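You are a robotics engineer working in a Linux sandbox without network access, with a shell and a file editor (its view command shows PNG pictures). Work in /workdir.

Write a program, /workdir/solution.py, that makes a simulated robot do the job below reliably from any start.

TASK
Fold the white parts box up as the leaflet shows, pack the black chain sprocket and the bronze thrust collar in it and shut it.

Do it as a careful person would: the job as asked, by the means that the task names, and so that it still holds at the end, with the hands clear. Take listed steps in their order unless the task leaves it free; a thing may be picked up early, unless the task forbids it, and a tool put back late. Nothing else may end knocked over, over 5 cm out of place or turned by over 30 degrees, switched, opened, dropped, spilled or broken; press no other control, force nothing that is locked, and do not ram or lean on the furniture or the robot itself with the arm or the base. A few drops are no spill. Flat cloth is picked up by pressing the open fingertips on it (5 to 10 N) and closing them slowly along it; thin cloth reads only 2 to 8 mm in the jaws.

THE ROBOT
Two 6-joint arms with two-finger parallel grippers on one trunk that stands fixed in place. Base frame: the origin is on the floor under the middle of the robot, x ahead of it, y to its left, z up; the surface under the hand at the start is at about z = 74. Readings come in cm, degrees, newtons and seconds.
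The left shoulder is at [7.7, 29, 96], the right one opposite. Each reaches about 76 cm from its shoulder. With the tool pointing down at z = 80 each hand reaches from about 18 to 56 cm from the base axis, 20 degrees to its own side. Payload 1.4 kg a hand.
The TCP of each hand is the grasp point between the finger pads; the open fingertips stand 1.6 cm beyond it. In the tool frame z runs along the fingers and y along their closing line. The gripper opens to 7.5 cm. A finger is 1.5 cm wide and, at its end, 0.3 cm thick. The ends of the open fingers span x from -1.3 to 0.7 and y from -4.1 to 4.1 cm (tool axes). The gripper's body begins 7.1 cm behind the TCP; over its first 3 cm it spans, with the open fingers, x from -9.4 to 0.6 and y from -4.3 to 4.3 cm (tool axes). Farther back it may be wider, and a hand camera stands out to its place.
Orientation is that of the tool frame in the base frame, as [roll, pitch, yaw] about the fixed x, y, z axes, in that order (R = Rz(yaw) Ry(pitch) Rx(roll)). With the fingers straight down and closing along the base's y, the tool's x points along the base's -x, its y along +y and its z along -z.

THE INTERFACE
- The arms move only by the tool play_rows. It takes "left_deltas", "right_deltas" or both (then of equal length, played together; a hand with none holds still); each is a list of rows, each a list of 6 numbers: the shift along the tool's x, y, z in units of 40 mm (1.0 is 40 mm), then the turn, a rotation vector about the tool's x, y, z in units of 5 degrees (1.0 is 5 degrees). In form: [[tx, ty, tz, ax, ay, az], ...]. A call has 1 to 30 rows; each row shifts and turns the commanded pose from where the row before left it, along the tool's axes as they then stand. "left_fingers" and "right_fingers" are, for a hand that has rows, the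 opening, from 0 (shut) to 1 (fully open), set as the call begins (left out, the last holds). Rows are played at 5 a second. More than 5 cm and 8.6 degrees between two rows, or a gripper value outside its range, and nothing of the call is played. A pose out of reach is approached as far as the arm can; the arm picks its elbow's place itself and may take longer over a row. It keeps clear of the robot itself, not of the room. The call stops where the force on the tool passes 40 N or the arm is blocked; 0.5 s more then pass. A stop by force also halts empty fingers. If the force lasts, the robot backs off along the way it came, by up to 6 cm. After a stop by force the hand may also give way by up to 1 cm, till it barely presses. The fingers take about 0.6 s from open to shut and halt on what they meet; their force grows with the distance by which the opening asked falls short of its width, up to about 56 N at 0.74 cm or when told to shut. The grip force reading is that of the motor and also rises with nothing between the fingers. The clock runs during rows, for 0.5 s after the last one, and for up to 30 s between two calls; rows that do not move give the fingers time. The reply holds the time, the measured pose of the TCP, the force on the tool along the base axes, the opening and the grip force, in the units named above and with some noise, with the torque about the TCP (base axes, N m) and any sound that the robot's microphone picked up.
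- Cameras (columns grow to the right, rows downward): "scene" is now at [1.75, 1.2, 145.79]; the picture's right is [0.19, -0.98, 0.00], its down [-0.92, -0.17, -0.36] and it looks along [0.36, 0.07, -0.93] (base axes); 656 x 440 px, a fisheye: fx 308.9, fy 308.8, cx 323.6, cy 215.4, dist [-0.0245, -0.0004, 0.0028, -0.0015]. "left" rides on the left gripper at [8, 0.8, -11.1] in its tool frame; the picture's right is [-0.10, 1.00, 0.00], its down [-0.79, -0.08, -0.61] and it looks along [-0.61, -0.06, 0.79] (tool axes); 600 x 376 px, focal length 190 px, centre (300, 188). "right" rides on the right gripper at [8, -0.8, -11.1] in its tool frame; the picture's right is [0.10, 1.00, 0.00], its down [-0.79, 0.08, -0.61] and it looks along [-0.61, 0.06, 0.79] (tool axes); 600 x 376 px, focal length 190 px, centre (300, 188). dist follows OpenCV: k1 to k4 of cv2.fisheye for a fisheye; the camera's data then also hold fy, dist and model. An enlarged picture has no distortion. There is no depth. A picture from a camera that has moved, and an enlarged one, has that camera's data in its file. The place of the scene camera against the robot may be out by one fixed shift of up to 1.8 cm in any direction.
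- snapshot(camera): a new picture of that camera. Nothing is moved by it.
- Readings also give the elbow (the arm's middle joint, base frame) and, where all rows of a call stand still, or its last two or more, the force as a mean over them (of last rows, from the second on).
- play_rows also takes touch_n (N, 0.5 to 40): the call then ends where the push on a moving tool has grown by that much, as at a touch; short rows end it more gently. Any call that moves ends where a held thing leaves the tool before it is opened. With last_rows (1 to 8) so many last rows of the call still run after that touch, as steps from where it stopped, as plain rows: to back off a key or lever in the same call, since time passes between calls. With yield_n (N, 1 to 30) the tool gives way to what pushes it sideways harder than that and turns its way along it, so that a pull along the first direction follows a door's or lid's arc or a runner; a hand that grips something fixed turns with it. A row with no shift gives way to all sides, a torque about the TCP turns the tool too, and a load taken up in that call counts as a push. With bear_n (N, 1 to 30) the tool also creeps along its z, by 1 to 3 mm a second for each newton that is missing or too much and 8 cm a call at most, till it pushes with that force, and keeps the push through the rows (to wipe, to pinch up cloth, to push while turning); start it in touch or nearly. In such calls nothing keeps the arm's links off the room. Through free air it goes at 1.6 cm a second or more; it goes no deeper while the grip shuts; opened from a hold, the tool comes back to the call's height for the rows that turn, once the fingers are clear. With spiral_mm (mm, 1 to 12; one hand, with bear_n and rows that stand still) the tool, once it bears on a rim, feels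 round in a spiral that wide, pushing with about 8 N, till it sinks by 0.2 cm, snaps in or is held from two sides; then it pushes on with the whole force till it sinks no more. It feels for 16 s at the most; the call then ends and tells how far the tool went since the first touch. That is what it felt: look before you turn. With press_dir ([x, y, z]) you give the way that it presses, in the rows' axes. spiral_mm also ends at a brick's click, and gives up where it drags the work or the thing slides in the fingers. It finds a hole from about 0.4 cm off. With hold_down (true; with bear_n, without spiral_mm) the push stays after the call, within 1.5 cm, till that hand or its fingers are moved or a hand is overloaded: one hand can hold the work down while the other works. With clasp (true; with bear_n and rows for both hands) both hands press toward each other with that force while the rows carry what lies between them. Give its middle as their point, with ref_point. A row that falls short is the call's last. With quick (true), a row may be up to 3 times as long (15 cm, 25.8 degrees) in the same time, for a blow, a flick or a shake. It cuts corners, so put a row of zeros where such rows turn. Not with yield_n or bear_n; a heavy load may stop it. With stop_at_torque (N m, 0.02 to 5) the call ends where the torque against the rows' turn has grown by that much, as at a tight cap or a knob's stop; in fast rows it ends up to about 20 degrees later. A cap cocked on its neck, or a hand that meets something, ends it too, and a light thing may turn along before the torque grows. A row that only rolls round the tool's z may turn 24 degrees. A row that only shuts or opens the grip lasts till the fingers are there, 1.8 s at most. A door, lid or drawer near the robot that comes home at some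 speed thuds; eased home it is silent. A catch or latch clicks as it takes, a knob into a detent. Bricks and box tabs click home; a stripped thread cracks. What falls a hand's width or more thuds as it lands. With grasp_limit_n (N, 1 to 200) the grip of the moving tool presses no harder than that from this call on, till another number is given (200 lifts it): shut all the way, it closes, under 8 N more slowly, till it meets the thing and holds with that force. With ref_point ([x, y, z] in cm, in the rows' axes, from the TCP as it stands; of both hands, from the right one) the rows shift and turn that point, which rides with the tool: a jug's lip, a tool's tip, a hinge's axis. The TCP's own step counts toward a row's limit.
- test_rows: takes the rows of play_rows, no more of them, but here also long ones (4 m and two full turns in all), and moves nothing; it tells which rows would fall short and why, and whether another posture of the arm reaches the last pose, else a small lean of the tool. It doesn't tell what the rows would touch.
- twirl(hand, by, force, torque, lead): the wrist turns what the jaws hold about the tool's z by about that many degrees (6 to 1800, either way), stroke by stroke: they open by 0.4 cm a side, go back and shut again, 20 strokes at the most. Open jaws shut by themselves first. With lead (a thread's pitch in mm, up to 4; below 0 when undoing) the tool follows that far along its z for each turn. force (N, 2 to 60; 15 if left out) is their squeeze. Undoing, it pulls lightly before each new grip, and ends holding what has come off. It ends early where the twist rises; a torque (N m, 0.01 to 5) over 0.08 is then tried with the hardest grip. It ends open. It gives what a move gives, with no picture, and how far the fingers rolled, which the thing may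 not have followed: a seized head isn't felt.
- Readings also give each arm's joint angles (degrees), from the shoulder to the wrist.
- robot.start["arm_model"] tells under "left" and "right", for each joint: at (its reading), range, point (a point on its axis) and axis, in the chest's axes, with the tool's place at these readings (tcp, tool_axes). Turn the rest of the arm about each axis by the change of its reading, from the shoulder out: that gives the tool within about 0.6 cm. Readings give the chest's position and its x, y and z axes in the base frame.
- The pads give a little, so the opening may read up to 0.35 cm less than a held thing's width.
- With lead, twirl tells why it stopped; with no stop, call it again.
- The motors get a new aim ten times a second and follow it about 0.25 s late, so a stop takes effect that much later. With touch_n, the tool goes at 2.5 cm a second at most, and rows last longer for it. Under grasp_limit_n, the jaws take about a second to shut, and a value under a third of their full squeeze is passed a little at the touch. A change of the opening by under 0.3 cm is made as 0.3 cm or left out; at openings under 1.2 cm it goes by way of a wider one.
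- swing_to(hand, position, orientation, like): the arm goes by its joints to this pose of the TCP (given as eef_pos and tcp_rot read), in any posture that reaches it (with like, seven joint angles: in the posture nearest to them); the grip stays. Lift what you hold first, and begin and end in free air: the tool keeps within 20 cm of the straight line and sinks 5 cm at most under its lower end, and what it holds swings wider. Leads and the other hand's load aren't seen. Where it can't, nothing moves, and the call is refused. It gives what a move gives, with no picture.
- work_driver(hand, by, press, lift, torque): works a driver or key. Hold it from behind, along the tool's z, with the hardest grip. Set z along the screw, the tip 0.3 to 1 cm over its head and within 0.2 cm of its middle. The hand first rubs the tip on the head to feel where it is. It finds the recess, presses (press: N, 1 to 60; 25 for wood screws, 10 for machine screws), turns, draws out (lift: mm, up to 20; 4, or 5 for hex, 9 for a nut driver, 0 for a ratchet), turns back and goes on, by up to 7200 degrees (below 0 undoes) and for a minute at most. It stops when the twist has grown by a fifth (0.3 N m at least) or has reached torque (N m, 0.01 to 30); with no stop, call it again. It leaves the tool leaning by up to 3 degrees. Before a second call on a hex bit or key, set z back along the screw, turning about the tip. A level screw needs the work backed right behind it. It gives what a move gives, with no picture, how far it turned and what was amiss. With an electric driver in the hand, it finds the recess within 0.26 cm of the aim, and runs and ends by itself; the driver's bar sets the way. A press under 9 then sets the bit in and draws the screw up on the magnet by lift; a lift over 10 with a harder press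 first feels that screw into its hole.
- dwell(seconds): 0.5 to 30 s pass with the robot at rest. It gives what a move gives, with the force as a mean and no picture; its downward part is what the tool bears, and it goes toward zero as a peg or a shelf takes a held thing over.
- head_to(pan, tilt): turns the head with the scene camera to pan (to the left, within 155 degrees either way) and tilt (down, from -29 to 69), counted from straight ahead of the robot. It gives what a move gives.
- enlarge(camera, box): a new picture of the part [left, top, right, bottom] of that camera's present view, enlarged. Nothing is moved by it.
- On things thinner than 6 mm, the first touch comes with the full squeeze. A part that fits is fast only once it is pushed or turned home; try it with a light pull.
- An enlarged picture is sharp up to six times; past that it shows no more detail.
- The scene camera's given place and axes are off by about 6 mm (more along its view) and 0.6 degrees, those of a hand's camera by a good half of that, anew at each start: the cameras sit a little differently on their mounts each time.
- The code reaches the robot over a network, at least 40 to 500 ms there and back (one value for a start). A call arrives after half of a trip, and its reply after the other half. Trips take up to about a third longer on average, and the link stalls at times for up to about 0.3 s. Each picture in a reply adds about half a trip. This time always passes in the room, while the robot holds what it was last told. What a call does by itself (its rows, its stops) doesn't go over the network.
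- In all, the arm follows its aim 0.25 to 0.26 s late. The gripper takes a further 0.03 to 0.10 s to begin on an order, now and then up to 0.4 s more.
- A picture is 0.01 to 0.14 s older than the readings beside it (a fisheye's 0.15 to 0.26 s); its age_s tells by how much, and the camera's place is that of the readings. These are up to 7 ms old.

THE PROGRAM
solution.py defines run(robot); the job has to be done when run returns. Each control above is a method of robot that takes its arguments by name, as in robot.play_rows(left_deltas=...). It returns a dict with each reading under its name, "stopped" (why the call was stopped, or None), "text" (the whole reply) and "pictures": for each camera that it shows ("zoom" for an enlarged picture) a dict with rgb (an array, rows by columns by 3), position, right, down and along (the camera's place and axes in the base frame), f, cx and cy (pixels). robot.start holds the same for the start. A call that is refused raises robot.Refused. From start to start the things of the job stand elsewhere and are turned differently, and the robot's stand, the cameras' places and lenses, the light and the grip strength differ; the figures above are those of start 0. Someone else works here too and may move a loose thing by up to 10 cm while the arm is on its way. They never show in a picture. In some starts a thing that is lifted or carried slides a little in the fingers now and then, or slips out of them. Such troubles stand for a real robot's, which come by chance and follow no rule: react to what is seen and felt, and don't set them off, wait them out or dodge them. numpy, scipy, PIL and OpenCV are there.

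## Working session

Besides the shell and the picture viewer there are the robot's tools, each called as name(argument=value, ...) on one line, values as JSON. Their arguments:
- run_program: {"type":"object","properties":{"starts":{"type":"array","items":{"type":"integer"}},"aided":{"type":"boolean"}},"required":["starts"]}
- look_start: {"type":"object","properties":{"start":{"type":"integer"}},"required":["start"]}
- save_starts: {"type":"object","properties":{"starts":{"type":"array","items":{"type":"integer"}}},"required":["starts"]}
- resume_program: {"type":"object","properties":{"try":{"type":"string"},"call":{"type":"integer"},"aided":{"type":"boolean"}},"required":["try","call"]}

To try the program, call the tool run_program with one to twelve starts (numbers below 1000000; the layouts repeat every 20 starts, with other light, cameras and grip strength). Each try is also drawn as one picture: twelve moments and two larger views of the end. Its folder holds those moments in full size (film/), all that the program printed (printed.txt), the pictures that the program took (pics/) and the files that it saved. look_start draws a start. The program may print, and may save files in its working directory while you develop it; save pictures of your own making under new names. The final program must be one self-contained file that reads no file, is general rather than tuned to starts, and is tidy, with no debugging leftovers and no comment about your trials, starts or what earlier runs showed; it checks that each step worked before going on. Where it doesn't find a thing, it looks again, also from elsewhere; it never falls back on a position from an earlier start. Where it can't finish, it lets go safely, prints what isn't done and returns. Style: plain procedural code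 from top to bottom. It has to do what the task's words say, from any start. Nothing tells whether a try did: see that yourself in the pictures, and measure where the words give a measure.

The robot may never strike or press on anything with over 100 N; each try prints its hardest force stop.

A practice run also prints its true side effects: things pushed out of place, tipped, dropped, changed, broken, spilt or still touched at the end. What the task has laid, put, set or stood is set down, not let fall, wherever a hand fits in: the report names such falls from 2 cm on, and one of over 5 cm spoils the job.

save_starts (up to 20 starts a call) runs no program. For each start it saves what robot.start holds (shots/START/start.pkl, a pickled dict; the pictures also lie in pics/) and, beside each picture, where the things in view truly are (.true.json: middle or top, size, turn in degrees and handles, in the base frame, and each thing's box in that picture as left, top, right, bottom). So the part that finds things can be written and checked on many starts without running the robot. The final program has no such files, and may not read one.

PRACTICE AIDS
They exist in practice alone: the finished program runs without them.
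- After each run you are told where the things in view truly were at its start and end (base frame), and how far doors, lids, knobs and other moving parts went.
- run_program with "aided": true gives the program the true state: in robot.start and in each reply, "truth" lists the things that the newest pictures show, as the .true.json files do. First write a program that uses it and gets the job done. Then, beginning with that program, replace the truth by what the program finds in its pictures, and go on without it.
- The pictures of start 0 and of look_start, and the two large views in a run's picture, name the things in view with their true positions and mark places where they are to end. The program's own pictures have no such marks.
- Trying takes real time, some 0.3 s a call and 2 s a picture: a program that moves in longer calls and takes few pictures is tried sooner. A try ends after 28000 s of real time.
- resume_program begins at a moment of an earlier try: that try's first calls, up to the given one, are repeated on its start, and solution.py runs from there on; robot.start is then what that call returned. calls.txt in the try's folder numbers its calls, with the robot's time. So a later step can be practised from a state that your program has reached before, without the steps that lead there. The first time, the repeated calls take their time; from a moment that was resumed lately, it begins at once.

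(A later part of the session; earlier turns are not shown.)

```bash
cd /workdir; cat src/c_motion.py src/e_plan.py
```

```text
# ---------------------------------------------------------------- moving the arms

LAG_UP = np.radians([0.42, 1.12, 0.85, 1.25, 1.1, 0.9])  # how far friction makes the joints trail
LAG_DOWN = np.radians([0.45, 1.45, 1.05, 1.3, 1.1, 1.0])
BACKLASH = np.array([0.42, 0.08, 0.04, 0.03, 0.13, 0.07])  # the links trail by this share of it again
STIFFNESS = np.array([70, 80, 80, 10, 10, 10]) * 100.0  # N cm per radian
DOWN = np.diag([-1.0, 1, -1])
TIP = np.array([0.05, 0, 1.6])  # between the fingertips, in the tool frame


def other(arm):
    return S.arms[HANDS[arm.hand == "left"]]


def read(reply):
    """Takes in the readings of a reply."""
    for hand, arm in S.arms.items():
        R = Rotation.from_euler("xyz", reply[hand + "_tcp_rot"], degrees=True).as_matrix()
        arm.q = inverse(arm, np.array(reply[hand + "_eef_pos"]), R)
        arm.opening, arm.felt = reply[hand + "_opening"], np.array(reply[hand + "_force"])
        if reply["stopped"]:
            arm.sent, arm.adrift = arm.q, True
    return reply


def to_room(points, R):
    """Poses in the box frame as poses in the room."""
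    turn = spin(2, S.x[2])
    return np.array(points, float) @ turn.T + [S.x[0], S.x[1], TABLE], turn @ R


def to_box(point, R):
    turn = spin(2, S.x[2])
    return (point - [S.x[0], S.x[1], TABLE]) @ turn, turn.T @ R


def aims_for(arm, points, R, at=TIP):
    """The joint readings at which the tool's point `at` truly is at these poses in the room."""
    q = inverse(arm, points - R @ at, R)
    return q - S.x[MOUNT[arm.hand]][:6] - sag(arm, q)


def pose_at(arm, aim, at=TIP):
    _, _, p, R = forward(arm, link_angles(arm, aim, 0, S.x))
    return p + R @ at, R


def where(arm, at=TIP):
    """Where a point of the tool is now, in the box frame."""
    _, _, p, R = forward(arm, link_angles(arm, arm.q, arm.sent - arm.q, S.x))
    return (p + R @ at - [S.x[0], S.x[1], TABLE]) @ spin(2, S.x[2])


def straight(start, poses, speed, turn_speed):
    """A pose for each row along straight lines from start through these poses."""
    points, turns = [], []
    for (p0, R0), (p1, R1) in zip([start] + poses, poses):
        turn = rotvec(R0.T @ R1)
        count = int(max(norm(p1 - p0) / speed, np.degrees(norm(turn)) / turn_speed) * 5) + 1
        shares = np.arange(1, count + 1)[:, None] / count
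        points.append(p0 + (p1 - p0) * shares)
        turns.append(R0 @ matrix(turn * shares))
    return np.concatenate(points), np.concatenate(turns)


def rows_for(arm, aims, force=None, at=TIP):
    """The rows that run the joints through these aims, leading them by their lag and by the force to be given."""
    if slack(arm, np.array(aims)).min() < -2:
        raise Failed(f"a pose is out of the {arm.hand} arm's reach")
    start_force = arm.force
    arm.force = start_force if force is None else spin(2, S.x[2]) @ force
    rows, (_, _, p0, R0) = [], forward(arm, arm.sent)
    for k, aim in enumerate(aims):
        points, axes, p, R = forward(arm, aim)
        push = start_force + (arm.force - start_force) * (k + 1) / len(aims)
        give = np.cross(axes, p + R @ at - points) @ push / STIFFNESS
        arm.lag = np.clip(arm.lag + 12 * (aim - arm.aim), -LAG_DOWN, LAG_UP)
        arm.aim, arm.sent = aim, np.clip(aim + arm.lag * (1 + BACKLASH) + give, *arm.limits.T)
        for p1, R1 in zip(*straight((p0, R0), [forward(arm, arm.sent)[2:]], 24, 42)):
            rows.append(np.r_[(p1 - p0) @ R0 / 4, np.degrees(rotvec(R0.T @ R1)) / 5].tolist())
            p0, R0 = p1, R1
    return rows


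def play(arm, aims, opening=None, force=None, at=TIP, **options):
    """Runs an arm through these aims and checks that it gets there."""
    start_force, rows = arm.force, rows_for(arm, aims, force, at)
    if opening is not None:
        options = {arm.hand + "_fingers": float(np.clip(opening / OPEN, 0, 1)), "grasp_limit_n": 200, **options}
    for k in range(0, len(rows), 30):
        reply = read(S.robot.play_rows(**{arm.hand + "_deltas": rows[k:k + 30]}, **options))
        S.heard += reply["text"]
        if "left the tool" in str(reply["stopped"]) and not arm.loaded:  # card that bends away between the fingers
            if norm(other(arm).force):
                play(other(arm), [other(arm).aim] * 2)
            return play(arm, aims[np.argmin(norm(np.array(aims) - arm.q)):], at=at, **options)
        if reply["stopped"]:
            arrived = norm(pose_at(arm, arm.q)[0] - pose_at(arm, arm.aim)[0]) < 1.6
            if arrived and "blocked" in reply["stopped"] and norm(start_force) + norm(arm.force) > 3:
                return  # a pressing hand counts as blocked
            arm.aim, arm.force = arm.q, np.zeros(3)
            raise Failed(f"the {arm.hand} hand stopped short: {reply['stopped']}")
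        arm.adrift |= "out of reach" in reply["text"]
    if "out of reach" in reply["text"] and norm(pose_at(arm, arm.q)[0] - pose_at(arm, arm.aim)[0]) > 3:
        raise Failed(f"the {arm.hand} hand can't get there")


def move(arm, poses, at=TIP, speed=8, turn_speed=30, rows=0, **options):
    """Takes the tool's point `at` through poses of the box frame, in at least so many rows."""
    way = straight(pose_at(arm, arm.aim, at), [to_room(*pose) for pose in poses], speed, turn_speed)
    aims = list(aims_for(arm, *way, at))
    play(arm, aims + aims[-1:] * max(1, int(rows) - len(aims)), at=at, **options)


def swing(arm, aim):
    """Goes there by the robot's own means, which also sets the commanded pose anew."""
    _, _, p, R = forward(arm, aim)
    try:
        read(S.robot.swing_to(hand=arm.hand, position=p.tolist(), like=np.insert(np.degrees(aim), 2, 0).tolist(),
                              orientation=Rotation.from_matrix(R).as_euler("xyz", degrees=True).tolist()))
    except S.robot.Refused as refusal:
        raise Failed(f"the {arm.hand} arm finds no way: {refusal}") from refusal
    arm.sent, arm.aim, arm.force, arm.adrift = aim, arm.q, np.zeros(3), False
    arm.lag = np.clip(aim - arm.q, -LAG_DOWN, LAG_UP)


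def glide(arm, aim, **options):
    """Goes there through free air, all joints turning evenly; the arm draws back where something is in its way."""
    distance = norm(forward(arm, aim)[2] - forward(arm, arm.aim)[2])
    shares = np.linspace(0, 1, int(max(distance / 4, np.degrees(abs(aim - arm.aim).max()) / 7)) + 2)[1:, None]
    bows = np.arange(4)[:, None, None] * np.sin(np.pi * shares) * np.radians([0, -9, 6, 1, 0, 0])
    paths = arm.aim + (aim - arm.aim) * shares + bows
    centres, radii = balls(arm, paths, OPEN)
    ease = np.minimum((room_gap(centres) - radii).min(2), slack(arm, paths))
    path = paths[np.argmax(np.minimum(ease, 2).sum(1) - 0.3 * np.arange(4))]
    play(arm, list(path) + [aim], force=np.zeros(3), **options)


def pointing(heading, lean=0, towards=0):
    """The tool pointing down, its camera towards heading, its top leaning that way (degrees)."""
    axis = spin(2, np.radians(towards))[:, 1]
    return matrix(axis * np.radians(lean)) @ spin(2, np.radians(heading + 180)) @ DOWN


def rise(arm, height):
    """Lifts the fingertips straight up to that height over the table, if they are lower."""
    point, R = pose_at(arm, arm.aim)
    if point[2] < TABLE + height - 0.5:
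        aims = aims_for(arm, *straight((point, R), [(np.r_[point[:2], TABLE + height], R)], 12, 30))
        play(arm, list(np.clip(aims, *(arm.limits + [0.03, -0.03]).T)), force=np.zeros(3))


def parked(arm, wrist):
    """The joints with the hand out of the way at its own side, the last one at this angle."""
    return np.r_[inverse(arm, np.array([27, -38 * arm.sign, 99.0]), DOWN)[:5], wrist]


def park(arm):
    if norm(parked(arm, arm.aim[5]) - arm.aim) > 0.1:
        rise(arm, S.safe_height)
        glide(arm, parked(arm, arm.aim[5]))


def travel(arm, point, R, opening, alone=True):
    """Takes a hand over the box's walls to a pose above them."""
    goal = aims_for(arm, *to_room(point, R))
    if alone:
        park(other(arm))
    elif abs(goal[5] - arm.aim[5]) > 0.5:
        glide(arm, parked(arm, goal[5]))
    if norm(pose_at(arm, goal)[0] - pose_at(arm, arm.aim)[0]) > 7 or norm(goal - arm.aim) > 0.5:
        rise(arm, S.safe_height)
    glide(arm, goal, opening=opening)
    if arm.adrift:
        swing(arm, goal)


def touch_down(arm, pose, force, **options):
    """Comes down gently on this pose and presses with that force."""
    move(arm, [(pose[0] + [0, 0, 1], pose[1])], **options)
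    move(arm, [pose], speed=1.5, force=[0, 0, -force], rows=6)


# ---------------------------------------------------------------- placing the box within the arms' reach

def room_gap(points):
    """Distance from the robot's own base plate, from the leaflet and from the higher bench at the table's end."""
    x, y, z = np.moveaxis(points, -1, 0)
    plate = np.stack([x - 17.8, z - 86.5], -1)
    plate = norm(np.maximum(plate, 0)) + np.minimum(plate.max(-1), 0)
    along, behind, up = np.moveaxis((points - S.leaflet.foot) @ S.leaflet.axes, -1, 0)
    leaflet = np.max([-behind, abs(along) - S.leaflet.half_width, up - 32], 0) - 0.7
    return np.min([plate, leaflet, np.max([S.table_edge + 26 - x, y - S.table_end - 3, z - 100], 0)], 0)


def parts_gap(points):
    """Distance from the parts that lie on the table."""
    gaps = [norm(points - [*place, TABLE]) - 2.8 for place in S.parts]
    return np.min(gaps + [np.full(points.shape[:-1], 99)], 0)


def blank_rims(boxes):
    """Points along the blank's edges with the box in each of these places."""
    turns, shifts = panel_frames(np.r_[0, 0, 0, S.x[3:]])[:2]
    rim = (np.einsum("nij,nj->ni", turns[EDGE_PANEL], EDGE) + shifts[EDGE_PANEL])[::8]
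    return (spin(2, boxes[:, None, 2]) @ rim[..., None])[..., 0] + np.c_[boxes[:, :2], 0 * boxes[:, 0]][:, None]


def margins(way, boxes):
    """How easily (1 is enough) the arms take a way's poses with the box in each of these places."""
    turn, shift = spin(2, boxes[:, None, 2]), np.c_[boxes[:, :2], np.full(len(boxes), TABLE)][:, None]
    aims = []
    for arm, poses, _ in way.poses:
        points, R = map(np.array, zip(*poses))
        aims.append(aims_for(arm, (turn @ points[..., None])[..., 0] + shift, turn @ R))
    margin = np.min([slack(arm, q).min(1) / 4 for (arm, _, _), q in zip(way.poses, aims)], 0)
    for group in np.array_split(np.nonzero(margin > 0)[0], len(boxes) // 100 + 1):
        if not len(group):
            continue
        bodies = [balls(arm, q[group], opening) for (arm, _, opening), q in zip(way.poses, aims)]
        gaps = [(np.minimum(room_gap(centres), parts_gap(centres)) - radii).min((1, 2)) for centres, radii in bodies]
        if len(bodies) == 2:
            (a, radii), (b, _) = bodies
            gaps.append((norm(a[:, :, :, None] - b[:, :, None]) - radii[:, None] - radii).min((1, 2, 3)) - 4.5)
        margin[group] = np.minimum(margin[group], np.min(gaps, 0))
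    return margin


def blank_margins(boxes):
    """How well (1 is enough) the blank lies on the table and clear of other things in these places."""
    points = blank_rims(boxes)
    height = points[..., 2] - TABLE
    under_plate = np.where(height < 4, 5, 1) * (points[..., 0] < 25)
    gaps = np.minimum(room_gap(points + under_plate[..., None] * [1, 0, 0]), parts_gap(points) - 1.2 - 0.9 * height)
    spine = spin(2, boxes[:, None, 2])[..., :2, :2] @ np.array(mirrored([(6, -14), (6, 24)]))[..., None]
    on_table = spine[..., 0] + boxes[:, None, :2] - [S.table_edge, S.table_end]
    return np.minimum(gaps.min(1), on_table.min((1, 2)))


SLIP = 0.2  # how much farther pressing fingertips go than the blank under them


def ways_to_shift(by_wall):
    """Holds for moving the box: on a side wall that stands, or on its floor."""
    if by_wall:
        holds = [(np.array([s * 8, 0, 3.2]), pointing(heading))
                 for s in (-1, 1) if angle(("side", s)) > 66 for heading in (90, 270)]
    else:
        holds = [(np.array([0, 0, 0.3]), pointing(heading)) for heading in (0, 90, 180, 270)]
    return [SimpleNamespace(arm=arm, hold=(point, R), ready=(np.r_[point[:2], 9], R),
                            poses=[(arm, [(point, R), (np.r_[point[:2], 9], R)], 6)])
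            for arm in S.arms.values() for point, R in holds]


def drag(way, goal):
    """Slides the flat blank there under the open fingertips."""
    shift, press = np.r_[goal[:2] - S.x[:2], 0], 9
    touch_down(way.arm, way.hold, press)
    way.arm.force = 0.6 * press * shift / max(norm(shift), 3) - [0, 0, press]
    S.x[POSE] += (1 + SLIP) * shift
    move(way.arm, [way.hold])
    move(way.arm, [way.hold], force=[0, 0, -press], rows=2)
    move(way.arm, [(way.hold[0] + [0, 0, 0.3], way.hold[1])], force=[0, 0, 0], rows=2)
    S.x[POSE] -= SLIP * shift
    forget(POSE, [2.2, 2.2, 0.1])


def carry(way, goal):
    """Slides and turns the box there by a side wall."""
    if angle("front") < 45:
        S.doubt = {**S.doubt, ("side", int(np.sign(way.hold[0][0]))): (30, 96)}
    move(way.arm, [way.hold])
    move(way.arm, [way.hold], opening=0, rows=4, grasp_limit_n=45)
    if way.arm.opening > 1:
        raise Failed("the side wall isn't in the fingers")
    S.x[POSE] = goal
    move(way.arm, [way.hold], turn_speed=20)
    move(way.arm, [way.hold], opening=4, rows=2)
    forget(POSE, [1.2, 1.2, 0.07])


def shift_box(ways, least, by_wall):
    """Moves the box to where one of these ways is that easy, and those of the next steps too. Tells whether it could."""
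    here, holds = S.x[None, POSE], ways_to_shift(by_wall)
    if not holds:
        return False
    yaws = S.x[2] + np.radians(np.arange(-48, 49, 8) if by_wall else 0)
    boxes = np.stack(np.meshgrid(np.arange(26, 47, 1.5), np.arange(-12, 36, 3.0), yaws), -1).reshape(-1, 3)
    boxes = boxes[blank_margins(boxes) > 1.5 * least - 0.8]
    boxes = boxes[blank_margins((boxes + here) / 2) > min(0, 1.5 * least - 0.8, *blank_margins(here))]
    ends = boxes + (0 if by_wall else SLIP) * (boxes - here)
    reach = np.array([np.minimum(margins(hold, ends), margins(hold, here)) for hold in holds])
    suited = (reach.max(0) > 0.7) & (np.max([margins(way, boxes) for way in ways], 0) > least)
    if not suited.any():
        return False
    score = 100 * suited - 0.025 * norm(boxes[:, :2] - here[:, :2]) - abs(boxes[:, 2] - here[:, 2])
    for step, weight in zip([ways] + S.next_steps, (1, 0.5, 0.5, 0.5, 0.5)):
        ease = np.max([margins(way, boxes[suited]) for way in step], 0)
        score[suited] += weight * np.clip(ease, 0, 2.5)
        suited[suited] = ease > 1.5
    hold = holds[reach[:, score.argmax()].argmax()]
    travel(hold.arm, *hold.ready, OPEN)
    look(hold.arm)
    (carry if by_wall else drag)(hold, boxes[score.argmax()])
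    move(hold.arm, [hold.ready])
    look(hold.arm)
    return True


def station(ways):
    """The best of these ways to do a step, after moving the box to where there is a good one."""
    for least in (1, 0.7, 0.5, 0.4, 0.3, 0.2, 0.1):
        ease = [margins(way, S.x[None, POSE])[0] for way in ways]
        if min(max(ease), blank_margins(S.x[None, POSE])[0] + 1.5) > least or angle("back") > 40:
            return ways[np.argmax(ease)]
        if not shift_box(ways, least, by_wall=True) and S.parts:
            shift_box(ways, least, by_wall=False)
    raise Failed("the box can't be brought within reach")


def arrive(ways):
    """The way to do a step, with its hand over its place and the box seen from there."""
    for least in (0.45, 0.25, 0):
        last = S.way if S.doubt and any(way is S.way for way in ways) else None
        S.way = way = last or station(ways)
        travel(way.arm, *way.ready, OPEN)
        look(way.arm)
        if margins(way, S.x[None, POSE])[0] > least or angle("back") > 40:
            return way
    raise Failed("the box doesn't stay within reach")
```

```bash
cd /workdir; cat src/d_vision.py src/f_look.py
```

```text
# ---------------------------------------------------------------- seeing the box

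APEX = np.array([0.6, 0.15, 1.6])  # the corner of a fingertip that the hand's camera sees
SLOP = np.radians([0.1, 0.1, 0.1, 0.25, 0.25, 0.25])  # the joints' play from one picture to the next


def make_view(name, picture):
    """A picture, its camera's data and the state of the arms as it was taken."""
    red, green, blue = np.moveaxis(picture["rgb"].astype(np.float32), 2, 0)
    return SimpleNamespace(
        name=name, rgb=picture["rgb"], dist=picture.get("dist"),
        white=cv2.GaussianBlur(np.maximum(np.minimum(green, blue) - 0.5 * red, 0), (0, 0), 0.6),
        f=np.array([picture["f"], picture.get("fy", picture["f"])]),
        centre=np.array([picture["cx"], picture["cy"]]) - 0.5,
        p=np.array(picture["position"], float),
        R=Rotation.from_matrix(np.array([picture[k] for k in ("right", "down", "along")]).T).as_matrix(),
        arms={arm.hand: (arm.q, arm.sent - arm.q, arm.opening) for arm in S.arms.values()})


def link_angles(arm, q, pull, x):
    """Where the links truly are when the motors read q and are pulled that far further."""
    return q + x[MOUNT[arm.hand]][:6] + sag(arm, q) - BACKLASH * np.clip(pull, -0.03, 0.03)


def turning(axes, pivots):
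    """Twists (turn, then shift of the origin) of rotations about these lines."""
    return np.c_[axes, np.cross(pivots, axes)]


def shifting(axes):
    return np.c_[0 * axes, axes]


def camera_pose(view, x):
    """The camera's true place and axes, and how each entry of the estimate would move it."""
    twists, mount = np.zeros((len(x), 6)), x[MOUNT[view.name]][-6:]
    if view.name == "scene":
        eye, axes, frame = view.p + mount[:3], matrix(mount[3:]) @ view.R, np.eye(3)
        twists[PLAY] = np.r_[shifting(frame) * 5, turning(frame, eye) * 0.05]
    else:
        arm, (q, pull, _) = S.arms[view.name], view.arms[view.name]
        _, _, p, R = forward(arm, q)
        points, joint_axes, tcp, frame = forward(arm, link_angles(arm, q, pull, x) + x[PLAY])
        eye = tcp + frame @ ((view.p - p) @ R + mount[:3])
        axes = frame @ matrix(mount[3:]) @ R.T @ view.R
        twists[PLAY] = twists[MOUNT[view.name]][:6] = turning(joint_axes, points)
    twists[MOUNT[view.name]][-6:] = np.r_[shifting(frame.T), turning(frame.T, eye)]
    return eye, axes, twists


def project(view, eye, axes, points):
    x, y, z = np.moveaxis((points - eye) @ axes, -1, 0)
    if view.dist is None:
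        scale = 1 / np.maximum(z, 0.1)
    else:
        r = np.maximum(np.hypot(x, y), 1e-9)
        t = np.arctan2(r, z)
        scale = t * np.polyval([*view.dist[::-1], 1], t * t) / r
    return np.stack([x * scale, y * scale], -1) * view.f + view.centre


def sample(image, pixels):
    return map_coordinates(image, [pixels[..., 1], pixels[..., 0]], order=1, mode="nearest")


def in_plain_view(view, x, eye, points, pixels):
    """Which points lie in the picture and are hidden by neither arm."""
    height, width = view.white.shape
    free = np.all((pixels > 4) & (pixels < [width - 5, height - 5]), -1) & ~behind_fingers(view, pixels)
    rays = (points - eye) / norm(points - eye)[..., None]
    for hand, (q, pull, opening) in view.arms.items():
        if hand != view.name:
            centres, radii = balls(S.arms[hand], link_angles(S.arms[hand], q, pull, x), opening)
            along = np.clip(rays @ (centres - eye).T, 0, norm(points - eye)[..., None])
            free &= np.all(norm(centres - eye) ** 2 - along ** 2 > (radii + 0.8) ** 2, -1)
    return free


def behind_fingers(view, pixels):
    """Which pixels of a hand's camera its own gripper may fill."""
    rows, across = pixels[..., 1], abs(pixels[..., 0] - 300)
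    if view.name == "scene":
        return np.zeros(rows.shape, bool)
    half_width = np.interp(rows, [150, 200, 240, 275, 376], [12, 38, 70, 125, 135])
    opening = view.arms[view.name][2]
    between = (rows < 238) & (across < 6.3 * opening - 8)
    return (rows > 150) & (across < half_width + 9 * opening) & ~between


def panels_on_rays(frames, eye, points, margin):
    """Whether another panel lies before, or behind, each rim point as seen from the eye."""
    before, behind = np.zeros((2, len(points)), bool)
    for k, (R, t) in enumerate(zip(*frames[:2])):
        start, rays = (eye - t) @ R, (points - eye) @ R
        reach = -start[2] / np.where(abs(rays[:, 2]) < 1e-6, 1e-6, rays[:, 2])
        outline = np.array(PANELS[NAMES[k]][3])
        sides = np.roll(outline, -1, axis=0) - outline
        outward = sides[:, ::-1] * [1, -1] / norm(sides)[:, None]
        beyond = (start + rays * reach[:, None])[:, :2] @ outward.T - (outline * outward).sum(1)
        hit = (beyond.max(1) < margin) & (EDGE_PANEL != k) & (reach > 0)
        before |= hit & (reach < 1)
        behind |= hit & (reach >= 1)
    return before, behind


def edges_in_view(view, x, doubtful=()):
    """The rims that should show as steps from white to dark, but for those that doubtful creases move."""
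    frames, (eye, axes, twists) = panel_frames(x), camera_pose(view, x)
    R = frames[0][EDGE_PANEL]
    points = np.einsum("nij,nj->ni", R, EDGE) + frames[1][EDGE_PANEL]
    outward, to_eye = np.einsum("nij,nj->ni", R, EDGE_OUT), (eye - points) / norm(eye - points)[:, None]
    face = R[:, :, 2] * np.sign(np.where(EDGE_FOLDED, (to_eye * R[:, :, 2]).sum(1), EDGE[:, 2]))[:, None]
    face_on, cut_on = (to_eye * face).sum(1), (to_eye * outward).sum(1)
    darkward = outward * face_on[:, None] - face * cut_on[:, None]
    rounded = points + 1.1 * HALF_CARD * darkward * (EDGE_FOLDED / norm(darkward))[:, None]
    pixels = project(view, eye, axes, points)
    slopes = np.stack([project(view, eye, axes, points + 0.01 * e) - pixels for e in np.eye(3)], -1) * 100
    along = np.einsum("nij,nj->ni", slopes, np.cross(face, outward))
    across = along[:, ::-1] * [1, -1] / (norm(along)[:, None] + 1e-9)
    across *= np.sign(np.einsum("ni,nij,nj->n", across, slopes, darkward))[:, None]
    gradient = np.einsum("ni,nij->nj", across, slopes)
    cut_width = -2 * HALF_CARD * (gradient * face).sum(1)
    beside = 2.5 * gradient / (norm(gradient)[:, None] ** 2 + 1e-9)
    hidden = panels_on_rays(frames, eye, rounded, 0.15)[0]
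    covered, backed = panels_on_rays(frames, eye, rounded + beside, 0.15)
    white = (face_on > 0.15) | panels_on_rays(frames, eye, points - beside, -0.15)[1]
    on_table = eye[0] + to_eye[:, 0] * (eye[2] - TABLE) / -np.maximum(to_eye[:, 2], 0.01) > S.table_edge + 2
    clear = ~hidden & ~covered & ~MOVES[:, [NAMES.index(name) for name in doubtful]].any(1)[EDGE_PANEL]
    lit = ~EDGE_FOLDED | (face[:, 2] > 0.5) | (points[:, 2] > TABLE + 5.4)
    outline = clear & (face_on > 0.15) & ~backed & on_table & lit
    seen = (outline | clear & white & (cut_width > 1.5) & ~EDGE_FOLDED) & ((points - eye) @ axes[:, 2] > 2)
    seen &= in_plain_view(view, x, eye, points, pixels)
    box = np.zeros_like(twists)
    box[:2], box[2:17] = shifting(np.eye(3)[:2]), turning(*frames[2:])
    wrench = np.c_[np.cross(points, gradient), gradient]
    jacobian = wrench @ (box - twists).T
    jacobian[:, CREASES] *= MOVES[EDGE_PANEL, 1:]
    glare = to_eye[:, 2] < 0.55  # the table behind these may shine as brightly as the card
    return SimpleNamespace(seen=seen, glare=glare, outline=outline, points=points, outward=outward,
                           pixels=pixels, across=across, jacobian=jacobian)


def find_steps(view, pixels, across, reach):
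    """The offset and height of the best step from white to dark within reach of each pixel."""
    half = max(2, int(reach / 2))
    offsets = np.arange(-2 * reach - half, 2 * reach + half + 1) * 0.5
    line, along = pixels[:, None] + across[:, None] * offsets[:, None], across[:, None, ::-1] * [1, -1]
    profiles = np.mean([sample(view.white, line + k * along) for k in (-2, 0, 2)], 0)
    kernel = np.r_[np.ones(half), 0, -np.ones(half)] / half
    steps = np.lib.stride_tricks.sliding_window_view(profiles, len(kernel), axis=1) @ kernel
    offsets = offsets[half:-half]
    best = np.clip((steps * (1 - 0.3 * (offsets / reach) ** 2)).argmax(1), 1, len(offsets) - 2)
    low, peak, high = (steps[np.arange(len(best)), best + k] for k in (-1, 0, 1))
    return offsets[best] + np.clip(0.25 * (low - high) / np.minimum(low - 2 * peak + high, -1e-6), -0.5, 0.5), peak


def fit(view, x, prior, covariance, reaches, doubtful=()):
    """Moves the estimate x until the edges lie on the picture's. Also tells which of them do."""
    trust = np.linalg.inv(covariance)
    for reach in reaches:
        edges = edges_in_view(view, x, doubtful)
        offset, height = find_steps(view, edges.pixels, edges.across, reach)
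        found = edges.seen & (height > max(8, 0.3 * np.percentile(np.r_[0, height[edges.seen]], 80)))
        J, change = edges.jacobian, np.zeros(len(x))
        for scale in np.maximum(0.5, reach * 0.5 * 0.7 ** np.arange(5)):
            weight = 0.15 * found / (1 + ((offset - J @ change) / scale) ** 2) ** 2 / scale ** 2
            information = (J.T * weight) @ J + trust
            change = np.linalg.solve(information, (J.T * weight) @ offset + trust @ (prior - x))
        x = x + change
    return x, np.linalg.inv(information), found | edges.seen & ~edges.glare, found & (abs(offset - J @ change) < 1)


def start_estimate(x, y, yaw):
    hand = np.r_[np.radians([2, 2, 2, 2.5, 2.5, 2.5]), 0.35, 0.3, 0.4, np.radians([0.4] * 3)]
    S.x = np.r_[x, y, yaw, np.zeros(50)]
    S.cov = np.diag(np.r_[2, 2, 0.05, [0.002] * 14, hand, hand, [1.2] * 3, [0.012] * 3, [1] * 6] ** 2)


def loosen(slots, spread):
    """Makes the estimate that much less sure of these entries."""
    S.cov[slots, slots] += np.diag(np.broadcast_to(np.square(spread), np.shape(S.x[slots])))


def fingertip_pixel(view, expected):
    """The apex of the dark finger that points up the picture near this pixel, or None."""
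    corner = np.round(expected).astype(int) - 16
    patch = view.rgb[corner[1]:corner[1] + 36, corner[0]:corner[0] + 33, 0].astype(np.float32)
    patch = cv2.GaussianBlur(cv2.resize(patch, None, fx=4, fy=4, interpolation=cv2.INTER_CUBIC), (0, 0), 2)
    finger, ground = np.percentile(patch[-8:], 10), np.median(patch)
    labels = cv2.connectedComponents((patch < (finger + ground) / 2).astype(np.uint8))[1]
    rows, columns = np.nonzero(labels == labels[-1, patch[-1].argmin()])
    widths = np.bincount(rows - rows.min(), minlength=13)
    if ground < 1.6 * finger or rows.min() < 4 or widths[6] < 14 or not 18 <= widths[12] <= 28:
        return None
    return corner + (np.array([columns[rows < rows.min() + 5].mean(), rows.min() - 0.5]) - 1.5) / 4


def fit_fingertips(view):
    """Places a hand's camera against its own fingertips."""
    arm, slots = S.arms[view.name], np.r_[MOUNT[view.name]][6:]
    _, _, p, R = forward(arm, link_angles(arm, *view.arms[arm.hand][:2], S.x) + S.x[PLAY])
    for side in (-1, 1):
        tip = p + R @ (APEX * [1, side, 1] + [0, side * arm.opening / 2, 0])
        expected, *moved = [project(view, *camera_pose(view, x)[:2], tip)
                            for x in [S.x, *(S.x + 1e-4 * np.eye(len(S.x))[slots])]]
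        found = fingertip_pixel(view, expected)
        if found is not None:
            J = np.zeros((2, len(S.x)))
            J[:, slots] = (moved - expected).T / 1e-4
            gain = S.cov @ J.T @ np.linalg.inv(J @ S.cov @ J.T + 0.7 ** 2 * np.eye(2))
            S.x, S.cov = S.x + gain @ (found - expected), S.cov - gain @ J @ S.cov


def search_pose(view, x, shift, turn, step, doubtful=()):
    """Tries the box in all places this near to x; gives the one where its outline shows best."""
    edges, (eye, axes, _) = edges_in_view(view, x, doubtful), camera_pose(view, x)
    chosen = np.nonzero(edges.outline & ((EDGE_PANEL > 0) | (step < 0.6)))[0][::2]
    rim = edges.points[chosen] - [*x[:2], 0]
    outward = edges.outward[chosen] * np.where(EDGE_PANEL[chosen] > 0, 0.8 * step, 0.24)[:, None]
    rows, columns = np.indices(view.white.shape)
    light = np.pad(np.log(view.white + 5), 1, constant_values=np.nan)
    light[1:-1, 1:-1][behind_fingers(view, np.stack([columns, rows], -1))] = np.nan
    steps = np.arange(-(shift // step), shift // step + 1) * step
    places = np.stack(np.meshgrid(steps, steps, [0]), -1).reshape(-1, 1, 3)
    best, pose = -np.inf, x[POSE]
    for yaw in np.arange(-(turn // (3 * step)), turn // (3 * step) + 1) * 3 * step:
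        sides = []
        for side in (-1.3, 1):
            points = (rim + side * outward) @ spin(2, np.radians(yaw)).T + places + [*x[:2], 0]
            pixels = np.clip(project(view, eye, axes, points) + 1.5, 0, np.array(light.shape[::-1]) - 1).astype(int)
            sides.append(light[pixels[..., 1], pixels[..., 0]])
        score = np.nansum(np.clip(sides[0] - sides[1], -0.2, 0.4) - 0.1, 1) - 0.05 * norm(places[:, 0])
        if score.max() - 0.01 * abs(yaw) > best:
            best, pose = score.max() - 0.01 * abs(yaw), x[POSE] + places[score.argmax(), 0] + [0, 0, np.radians(yaw)]
    return np.r_[pose, x[3:]]


def search_angles(view, x, ranges):
    """Tries these creases at all angles in their ranges; gives the estimate where the edges show best."""
    grid = list(product(*[np.linspace(low, high, int((high - low) / 3) + 1) for low, high in ranges.values()]))
    trials, heights = np.tile(x, (len(grid), 1)), []
    trials[:, [SLOT[name] for name in ranges]] = np.radians(grid)
    for trial in trials:
        edges = edges_in_view(view, trial)
        offset, height = find_steps(view, edges.pixels[edges.seen], edges.across[edges.seen], 3)
        heights.append(height * np.exp(-(offset / 2.5) ** 2))
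    full = 0.7 * np.percentile(np.concatenate(heights + [[15]]), 90)
    scores = [np.sum(np.clip(height / full, 0, 1) - 0.4) for height in heights]
    return trials[np.argmax(scores - 1.5 * abs(trials - x).sum(1))]


def forget(slots, spread):
    S.cov[slots] = S.cov[:, slots] = 0
    loosen(slots, spread)


def match(view, creases, cov, roughly):
    """A new estimate that suits the picture, with the share of the edges that it finds."""
    x, prior, cov = S.x.copy(), S.x.copy(), cov.copy()
    if roughly:
        x = fit(view, search_pose(view, x, 6, 9, 0.75), prior, cov, (16, 12))[0]
    elif cov[0, 0] > 0.5:
        x = search_pose(view, x, min(5, 2 * cov[0, 0] ** 0.5), 100 * cov[2, 2] ** 0.5, 0.5, creases)
    x = fit(view, x, prior, cov, (9, 5, 3), creases)[0]
    for wall in dict.fromkeys(lineage(name)[-2] for name in creases):
        x = search_angles(view, x, {name: creases[name] for name in creases if wall in lineage(name)})
    for slot in map(SLOT.get, creases):
        prior[slot] = x[slot]
        cov[slot] = cov[:, slot] = 0
        cov[slot, slot] = 0.01
    x, cov, seen, good = fit(view, x, prior, cov, (4, 3, 2))
    return SimpleNamespace(x=x, cov=cov, good=good, share=good.sum() / max(seen.sum(), 50))


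def see(view, creases, roughly=False):
    """Updates the estimate from a picture; creases gives ranges for those whose angles are in doubt."""
    S.x[PLAY] = 0
    forget(PLAY, SLOP)
    loosen(CREASES, 0.02 * (S.x[CREASES] > 0.1))
    best = match(view, creases, S.cov, roughly)
    if best.share < 0.8:
        loosen(PLAY, 5 * SLOP)
        unmoved = S.cov.copy()
        loosen(POSE, [1.5, 1.5, 0.07])
        for cov, enough in ((S.cov, 0.8), (unmoved, 0.6)):
            if best.share < enough:
                best = max(best, match(view, creases, cov, roughly), key=lambda found: found.share)
    lid = np.degrees(best.x[SLOT["back"]] + best.x[SLOT["lid"]])
    if best.share < (np.interp(lid, [120, 175], [0.55, 0.3]) if angle("front") > 45 else 0.68):  # folded, it shows less
        return False
    S.x, S.cov, S.good, S.share = best.x, best.cov, best.good, best.share
    return True


# ---------------------------------------------------------------- looking about

HEAD_POSES = ((10, 62), (-10, 55), (30, 68))  # pan and tilt


def picture(camera):
    return make_view(camera, S.robot.snapshot(camera=camera)["pictures"][camera])


def overview(pan, tilt):
    """A picture of the table from the head, with both arms out of the way."""
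    for arm in S.arms.values():
        park(arm)
    read(S.robot.head_to(pan=pan, tilt=tilt))
    return picture("scene")


def from_above(view, xs, ys, height=0):
    """The picture's colours on a level grid over the table, the grid, and where it is in view."""
    points = np.stack(np.meshgrid(xs, ys, TABLE + height, indexing="ij"), -1)[:, :, 0]
    eye, axes, _ = camera_pose(view, S.x)
    pixels = project(view, eye, axes, points)
    colours = cv2.remap(view.rgb, pixels.astype(np.float32), None, cv2.INTER_LINEAR) + 5.0
    return colours, points[..., :2], in_plain_view(view, S.x, eye, points, pixels)


def largest(mask):
    mask = cv2.morphologyEx(mask.astype(np.uint8), cv2.MORPH_OPEN, np.ones((3, 3)))
    _, labels, stats, _ = cv2.connectedComponentsWithStats(mask, connectivity=4)
    if len(stats) < 2:
        raise Failed("the table and the leaflet aren't seen")
    return labels == 1 + stats[1:, cv2.CC_STAT_AREA].argmax()


def survey(view):
    """Finds the table's near and right edges and the leaflet's foot, by their tints beside the blank's."""
    colours, grid, _ = from_above(view, np.arange(8, 85, 0.5), np.arange(-55, 65, 0.5))
    warmth = colours[..., 0] / colours[..., 2]
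    warmth /= np.median(warmth[norm(grid - S.x[:2]) < 7])
    wood = largest(warmth > 1.3)
    S.table_edge = np.percentile(grid[wood.argmax(0), 0, 0][wood.sum(0) > 40], 30)
    S.table_end = np.median(grid[0, wood.argmax(1), 1][wood.sum(1) > 40])
    hull = cv2.convexHull(grid[largest((warmth < 0.87) & (grid[..., 0] > S.table_edge + 10))].astype(np.float32))
    corners = cv2.approxPolyDP(hull, 1.2, True)[:, 0]
    sides = np.roll(corners, -1, axis=0) - corners
    k = np.argmin(sides[:, 1] + corners[:, 0] + sides[:, 0] / 2)
    S.leaflet = SimpleNamespace(foot=np.r_[corners[k] + sides[k] / 2, TABLE], half_width=norm(sides[k]) / 2 + 2,
                                axes=spin(2, np.arctan2(sides[k, 1], sides[k, 0])) @ spin(0, np.radians(-20)))


def find_discs(view, xs, ys, least=0.29):
    """The places of round, dark or yellow things of the parts' size on the table, the plainest first."""
    colours, grid, free = from_above(view, xs, ys, 0.5)
    light = np.log(np.dstack([colours, (colours[..., 2] / colours[..., 0]) ** 1.6]))
    across, along = np.meshgrid(*[np.arange(-4.5, 4.6, xs[1] - xs[0])] * 2)
    radius, sector = np.hypot(across, along), np.arctan2(across, along) // (np.pi / 4) % 8

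    def mean(image, zone):
        return cv2.filter2D(image, -1, zone / zone.sum(), borderType=cv2.BORDER_REPLICATE)

    inside = [mean(light, (abs(radius - 1.9) < 0.6) & (sector == k)) for k in range(8)]
    around = [mean(light, (abs(radius - 3.4) < 0.6) & (sector == k)) for k in range(8)]
    contrast = np.sort(np.minimum(np.subtract(around, inside), 1), 0)
    score = (contrast[:2].mean(0) + contrast.mean(0)).max(-1) / 2 * (mean(free * 1.0, radius < 3.2) > 0.9)
    places = []
    while score.max() > least and len(places) < 3:
        best = grid.reshape(-1, 2)[score.argmax()]
        weight = np.maximum(score - 0.8 * score.max(), 0) * (norm(grid - best) < 2)
        places.append((grid * weight[..., None]).sum((0, 1)) / weight.sum())
        score[norm(grid - best) < 5] = 0
    return places


def find_box(shift, turn):
    """Finds the box from the head, up to so many cm and degrees from where it is thought to be."""
    for pan, tilt in HEAD_POSES:
        view, before = overview(pan, tilt), S.x.copy()
        S.x = search_pose(view, S.x, shift, turn, 1.4, S.doubt)
        forget(POSE, [2, 2, 0.08])
        if see(view, S.doubt):
            S.doubt, S.way = {name: (angle(name) - 15, angle(name) + 15) for name in S.doubt}, None
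            return view
        S.x = before
    raise Failed("the box isn't found")


def along_plate(y):
    """A picture from the right hand of the strip of the table that the robot's base plate hides from the head."""
    arm = S.arms["right"]
    glide(arm, aims_for(arm, np.array([28, y, TABLE + 12]), pointing(180, 15, 0)), opening=OPEN)
    view = picture(arm.hand)
    park(arm)
    return view


def find_parts(count):
    """Finds up to so many parts on the table, and lists the darker one first."""
    viewpoints = [(overview, pose, 0, 60) for pose in HEAD_POSES] + [(along_plate, [y], -6, 15) for y in (-22, -2)]
    S.parts, shades = [], []
    for look_from, pose, near, far in viewpoints:
        if len(S.parts) >= count:
            break
        view = look_from(*pose)
        xs, ys = S.table_edge + np.arange(near, far, 0.4), np.arange(S.table_end, 55, 0.4)
        for place in find_discs(view, xs[xs < 75], ys):
            apart = norm(place - S.x[:2]) > 9 and all(norm(place - known) > 5 for known in S.parts)
            if apart and room_gap(np.r_[place, TABLE]) > -1.5 and len(S.parts) < count:
                S.parts.append(place)
                shades.append(from_above(view, *(place[:, None] + np.arange(-2, 2.1)))[0][..., 0].mean())
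    S.parts = [S.parts[k] for k in np.argsort(shades)]


def look(arm):
    """Finds the box and the angles of the creases in doubt with this hand's camera, if need be from higher up."""
    aim, seen = arm.aim, see(picture(arm.hand), S.doubt)
    if not seen:
        rise(arm, pose_at(arm, aim)[0][2] - TABLE + 6)
        seen = see(picture(arm.hand), S.doubt)
        glide(arm, aim)
    if not seen:
        raise Failed("the box isn't seen")
    S.doubt = {}


def calibrate(arm):
    """Learns how a hand and its camera are off their readings, by looking at the blank in several ways."""
    side, found = -arm.sign, 0
    middle = np.array([31, side * np.clip(side * S.x[1], -2, 28), TABLE + 10])
    for shift, turn, lean, towards in (([0, 3, 3], 0, 0, 0), ([3, 6, 0], -70, 15, 180), ([-1, 0, 0], 15, 20, 90),
                                       ([-2, 5, -2], -80, 15, 0)):
        glide(arm, aims_for(arm, middle + np.multiply(shift, [1, side, 1]),
                            pointing(180 + side * turn, lean, side * towards)), opening=OPEN)
        view = picture(arm.hand)
        fit_fingertips(view)
        found += see(view, {}, roughly=found < 2)
    park(arm)
    if found < 2:
        raise Failed(f"the {arm.hand} hand's camera doesn't make out the blank")


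def get_ready(robot):
    """Parks the arms and finds the things on the table."""
    S.robot, S.arms = robot, {hand: make_arm(robot.start, hand) for hand in HANDS}
    S.safe_height, S.next_steps, S.parts, S.doubt, S.way, S.heard = 8, [], [], {}, None, ""
    S.table_edge, S.table_end, S.leaflet = 10, -100, SimpleNamespace(foot=0, axes=np.eye(3), half_width=0)
    read(robot.start)
    start_estimate(38, 15, 0)
    for arm in S.arms.values():
        swing(arm, parked(arm, 0))
    survey(find_box(22, 180))
    find_parts(2)
    if len(S.parts) < 2:
        raise Failed("a part isn't found")
```

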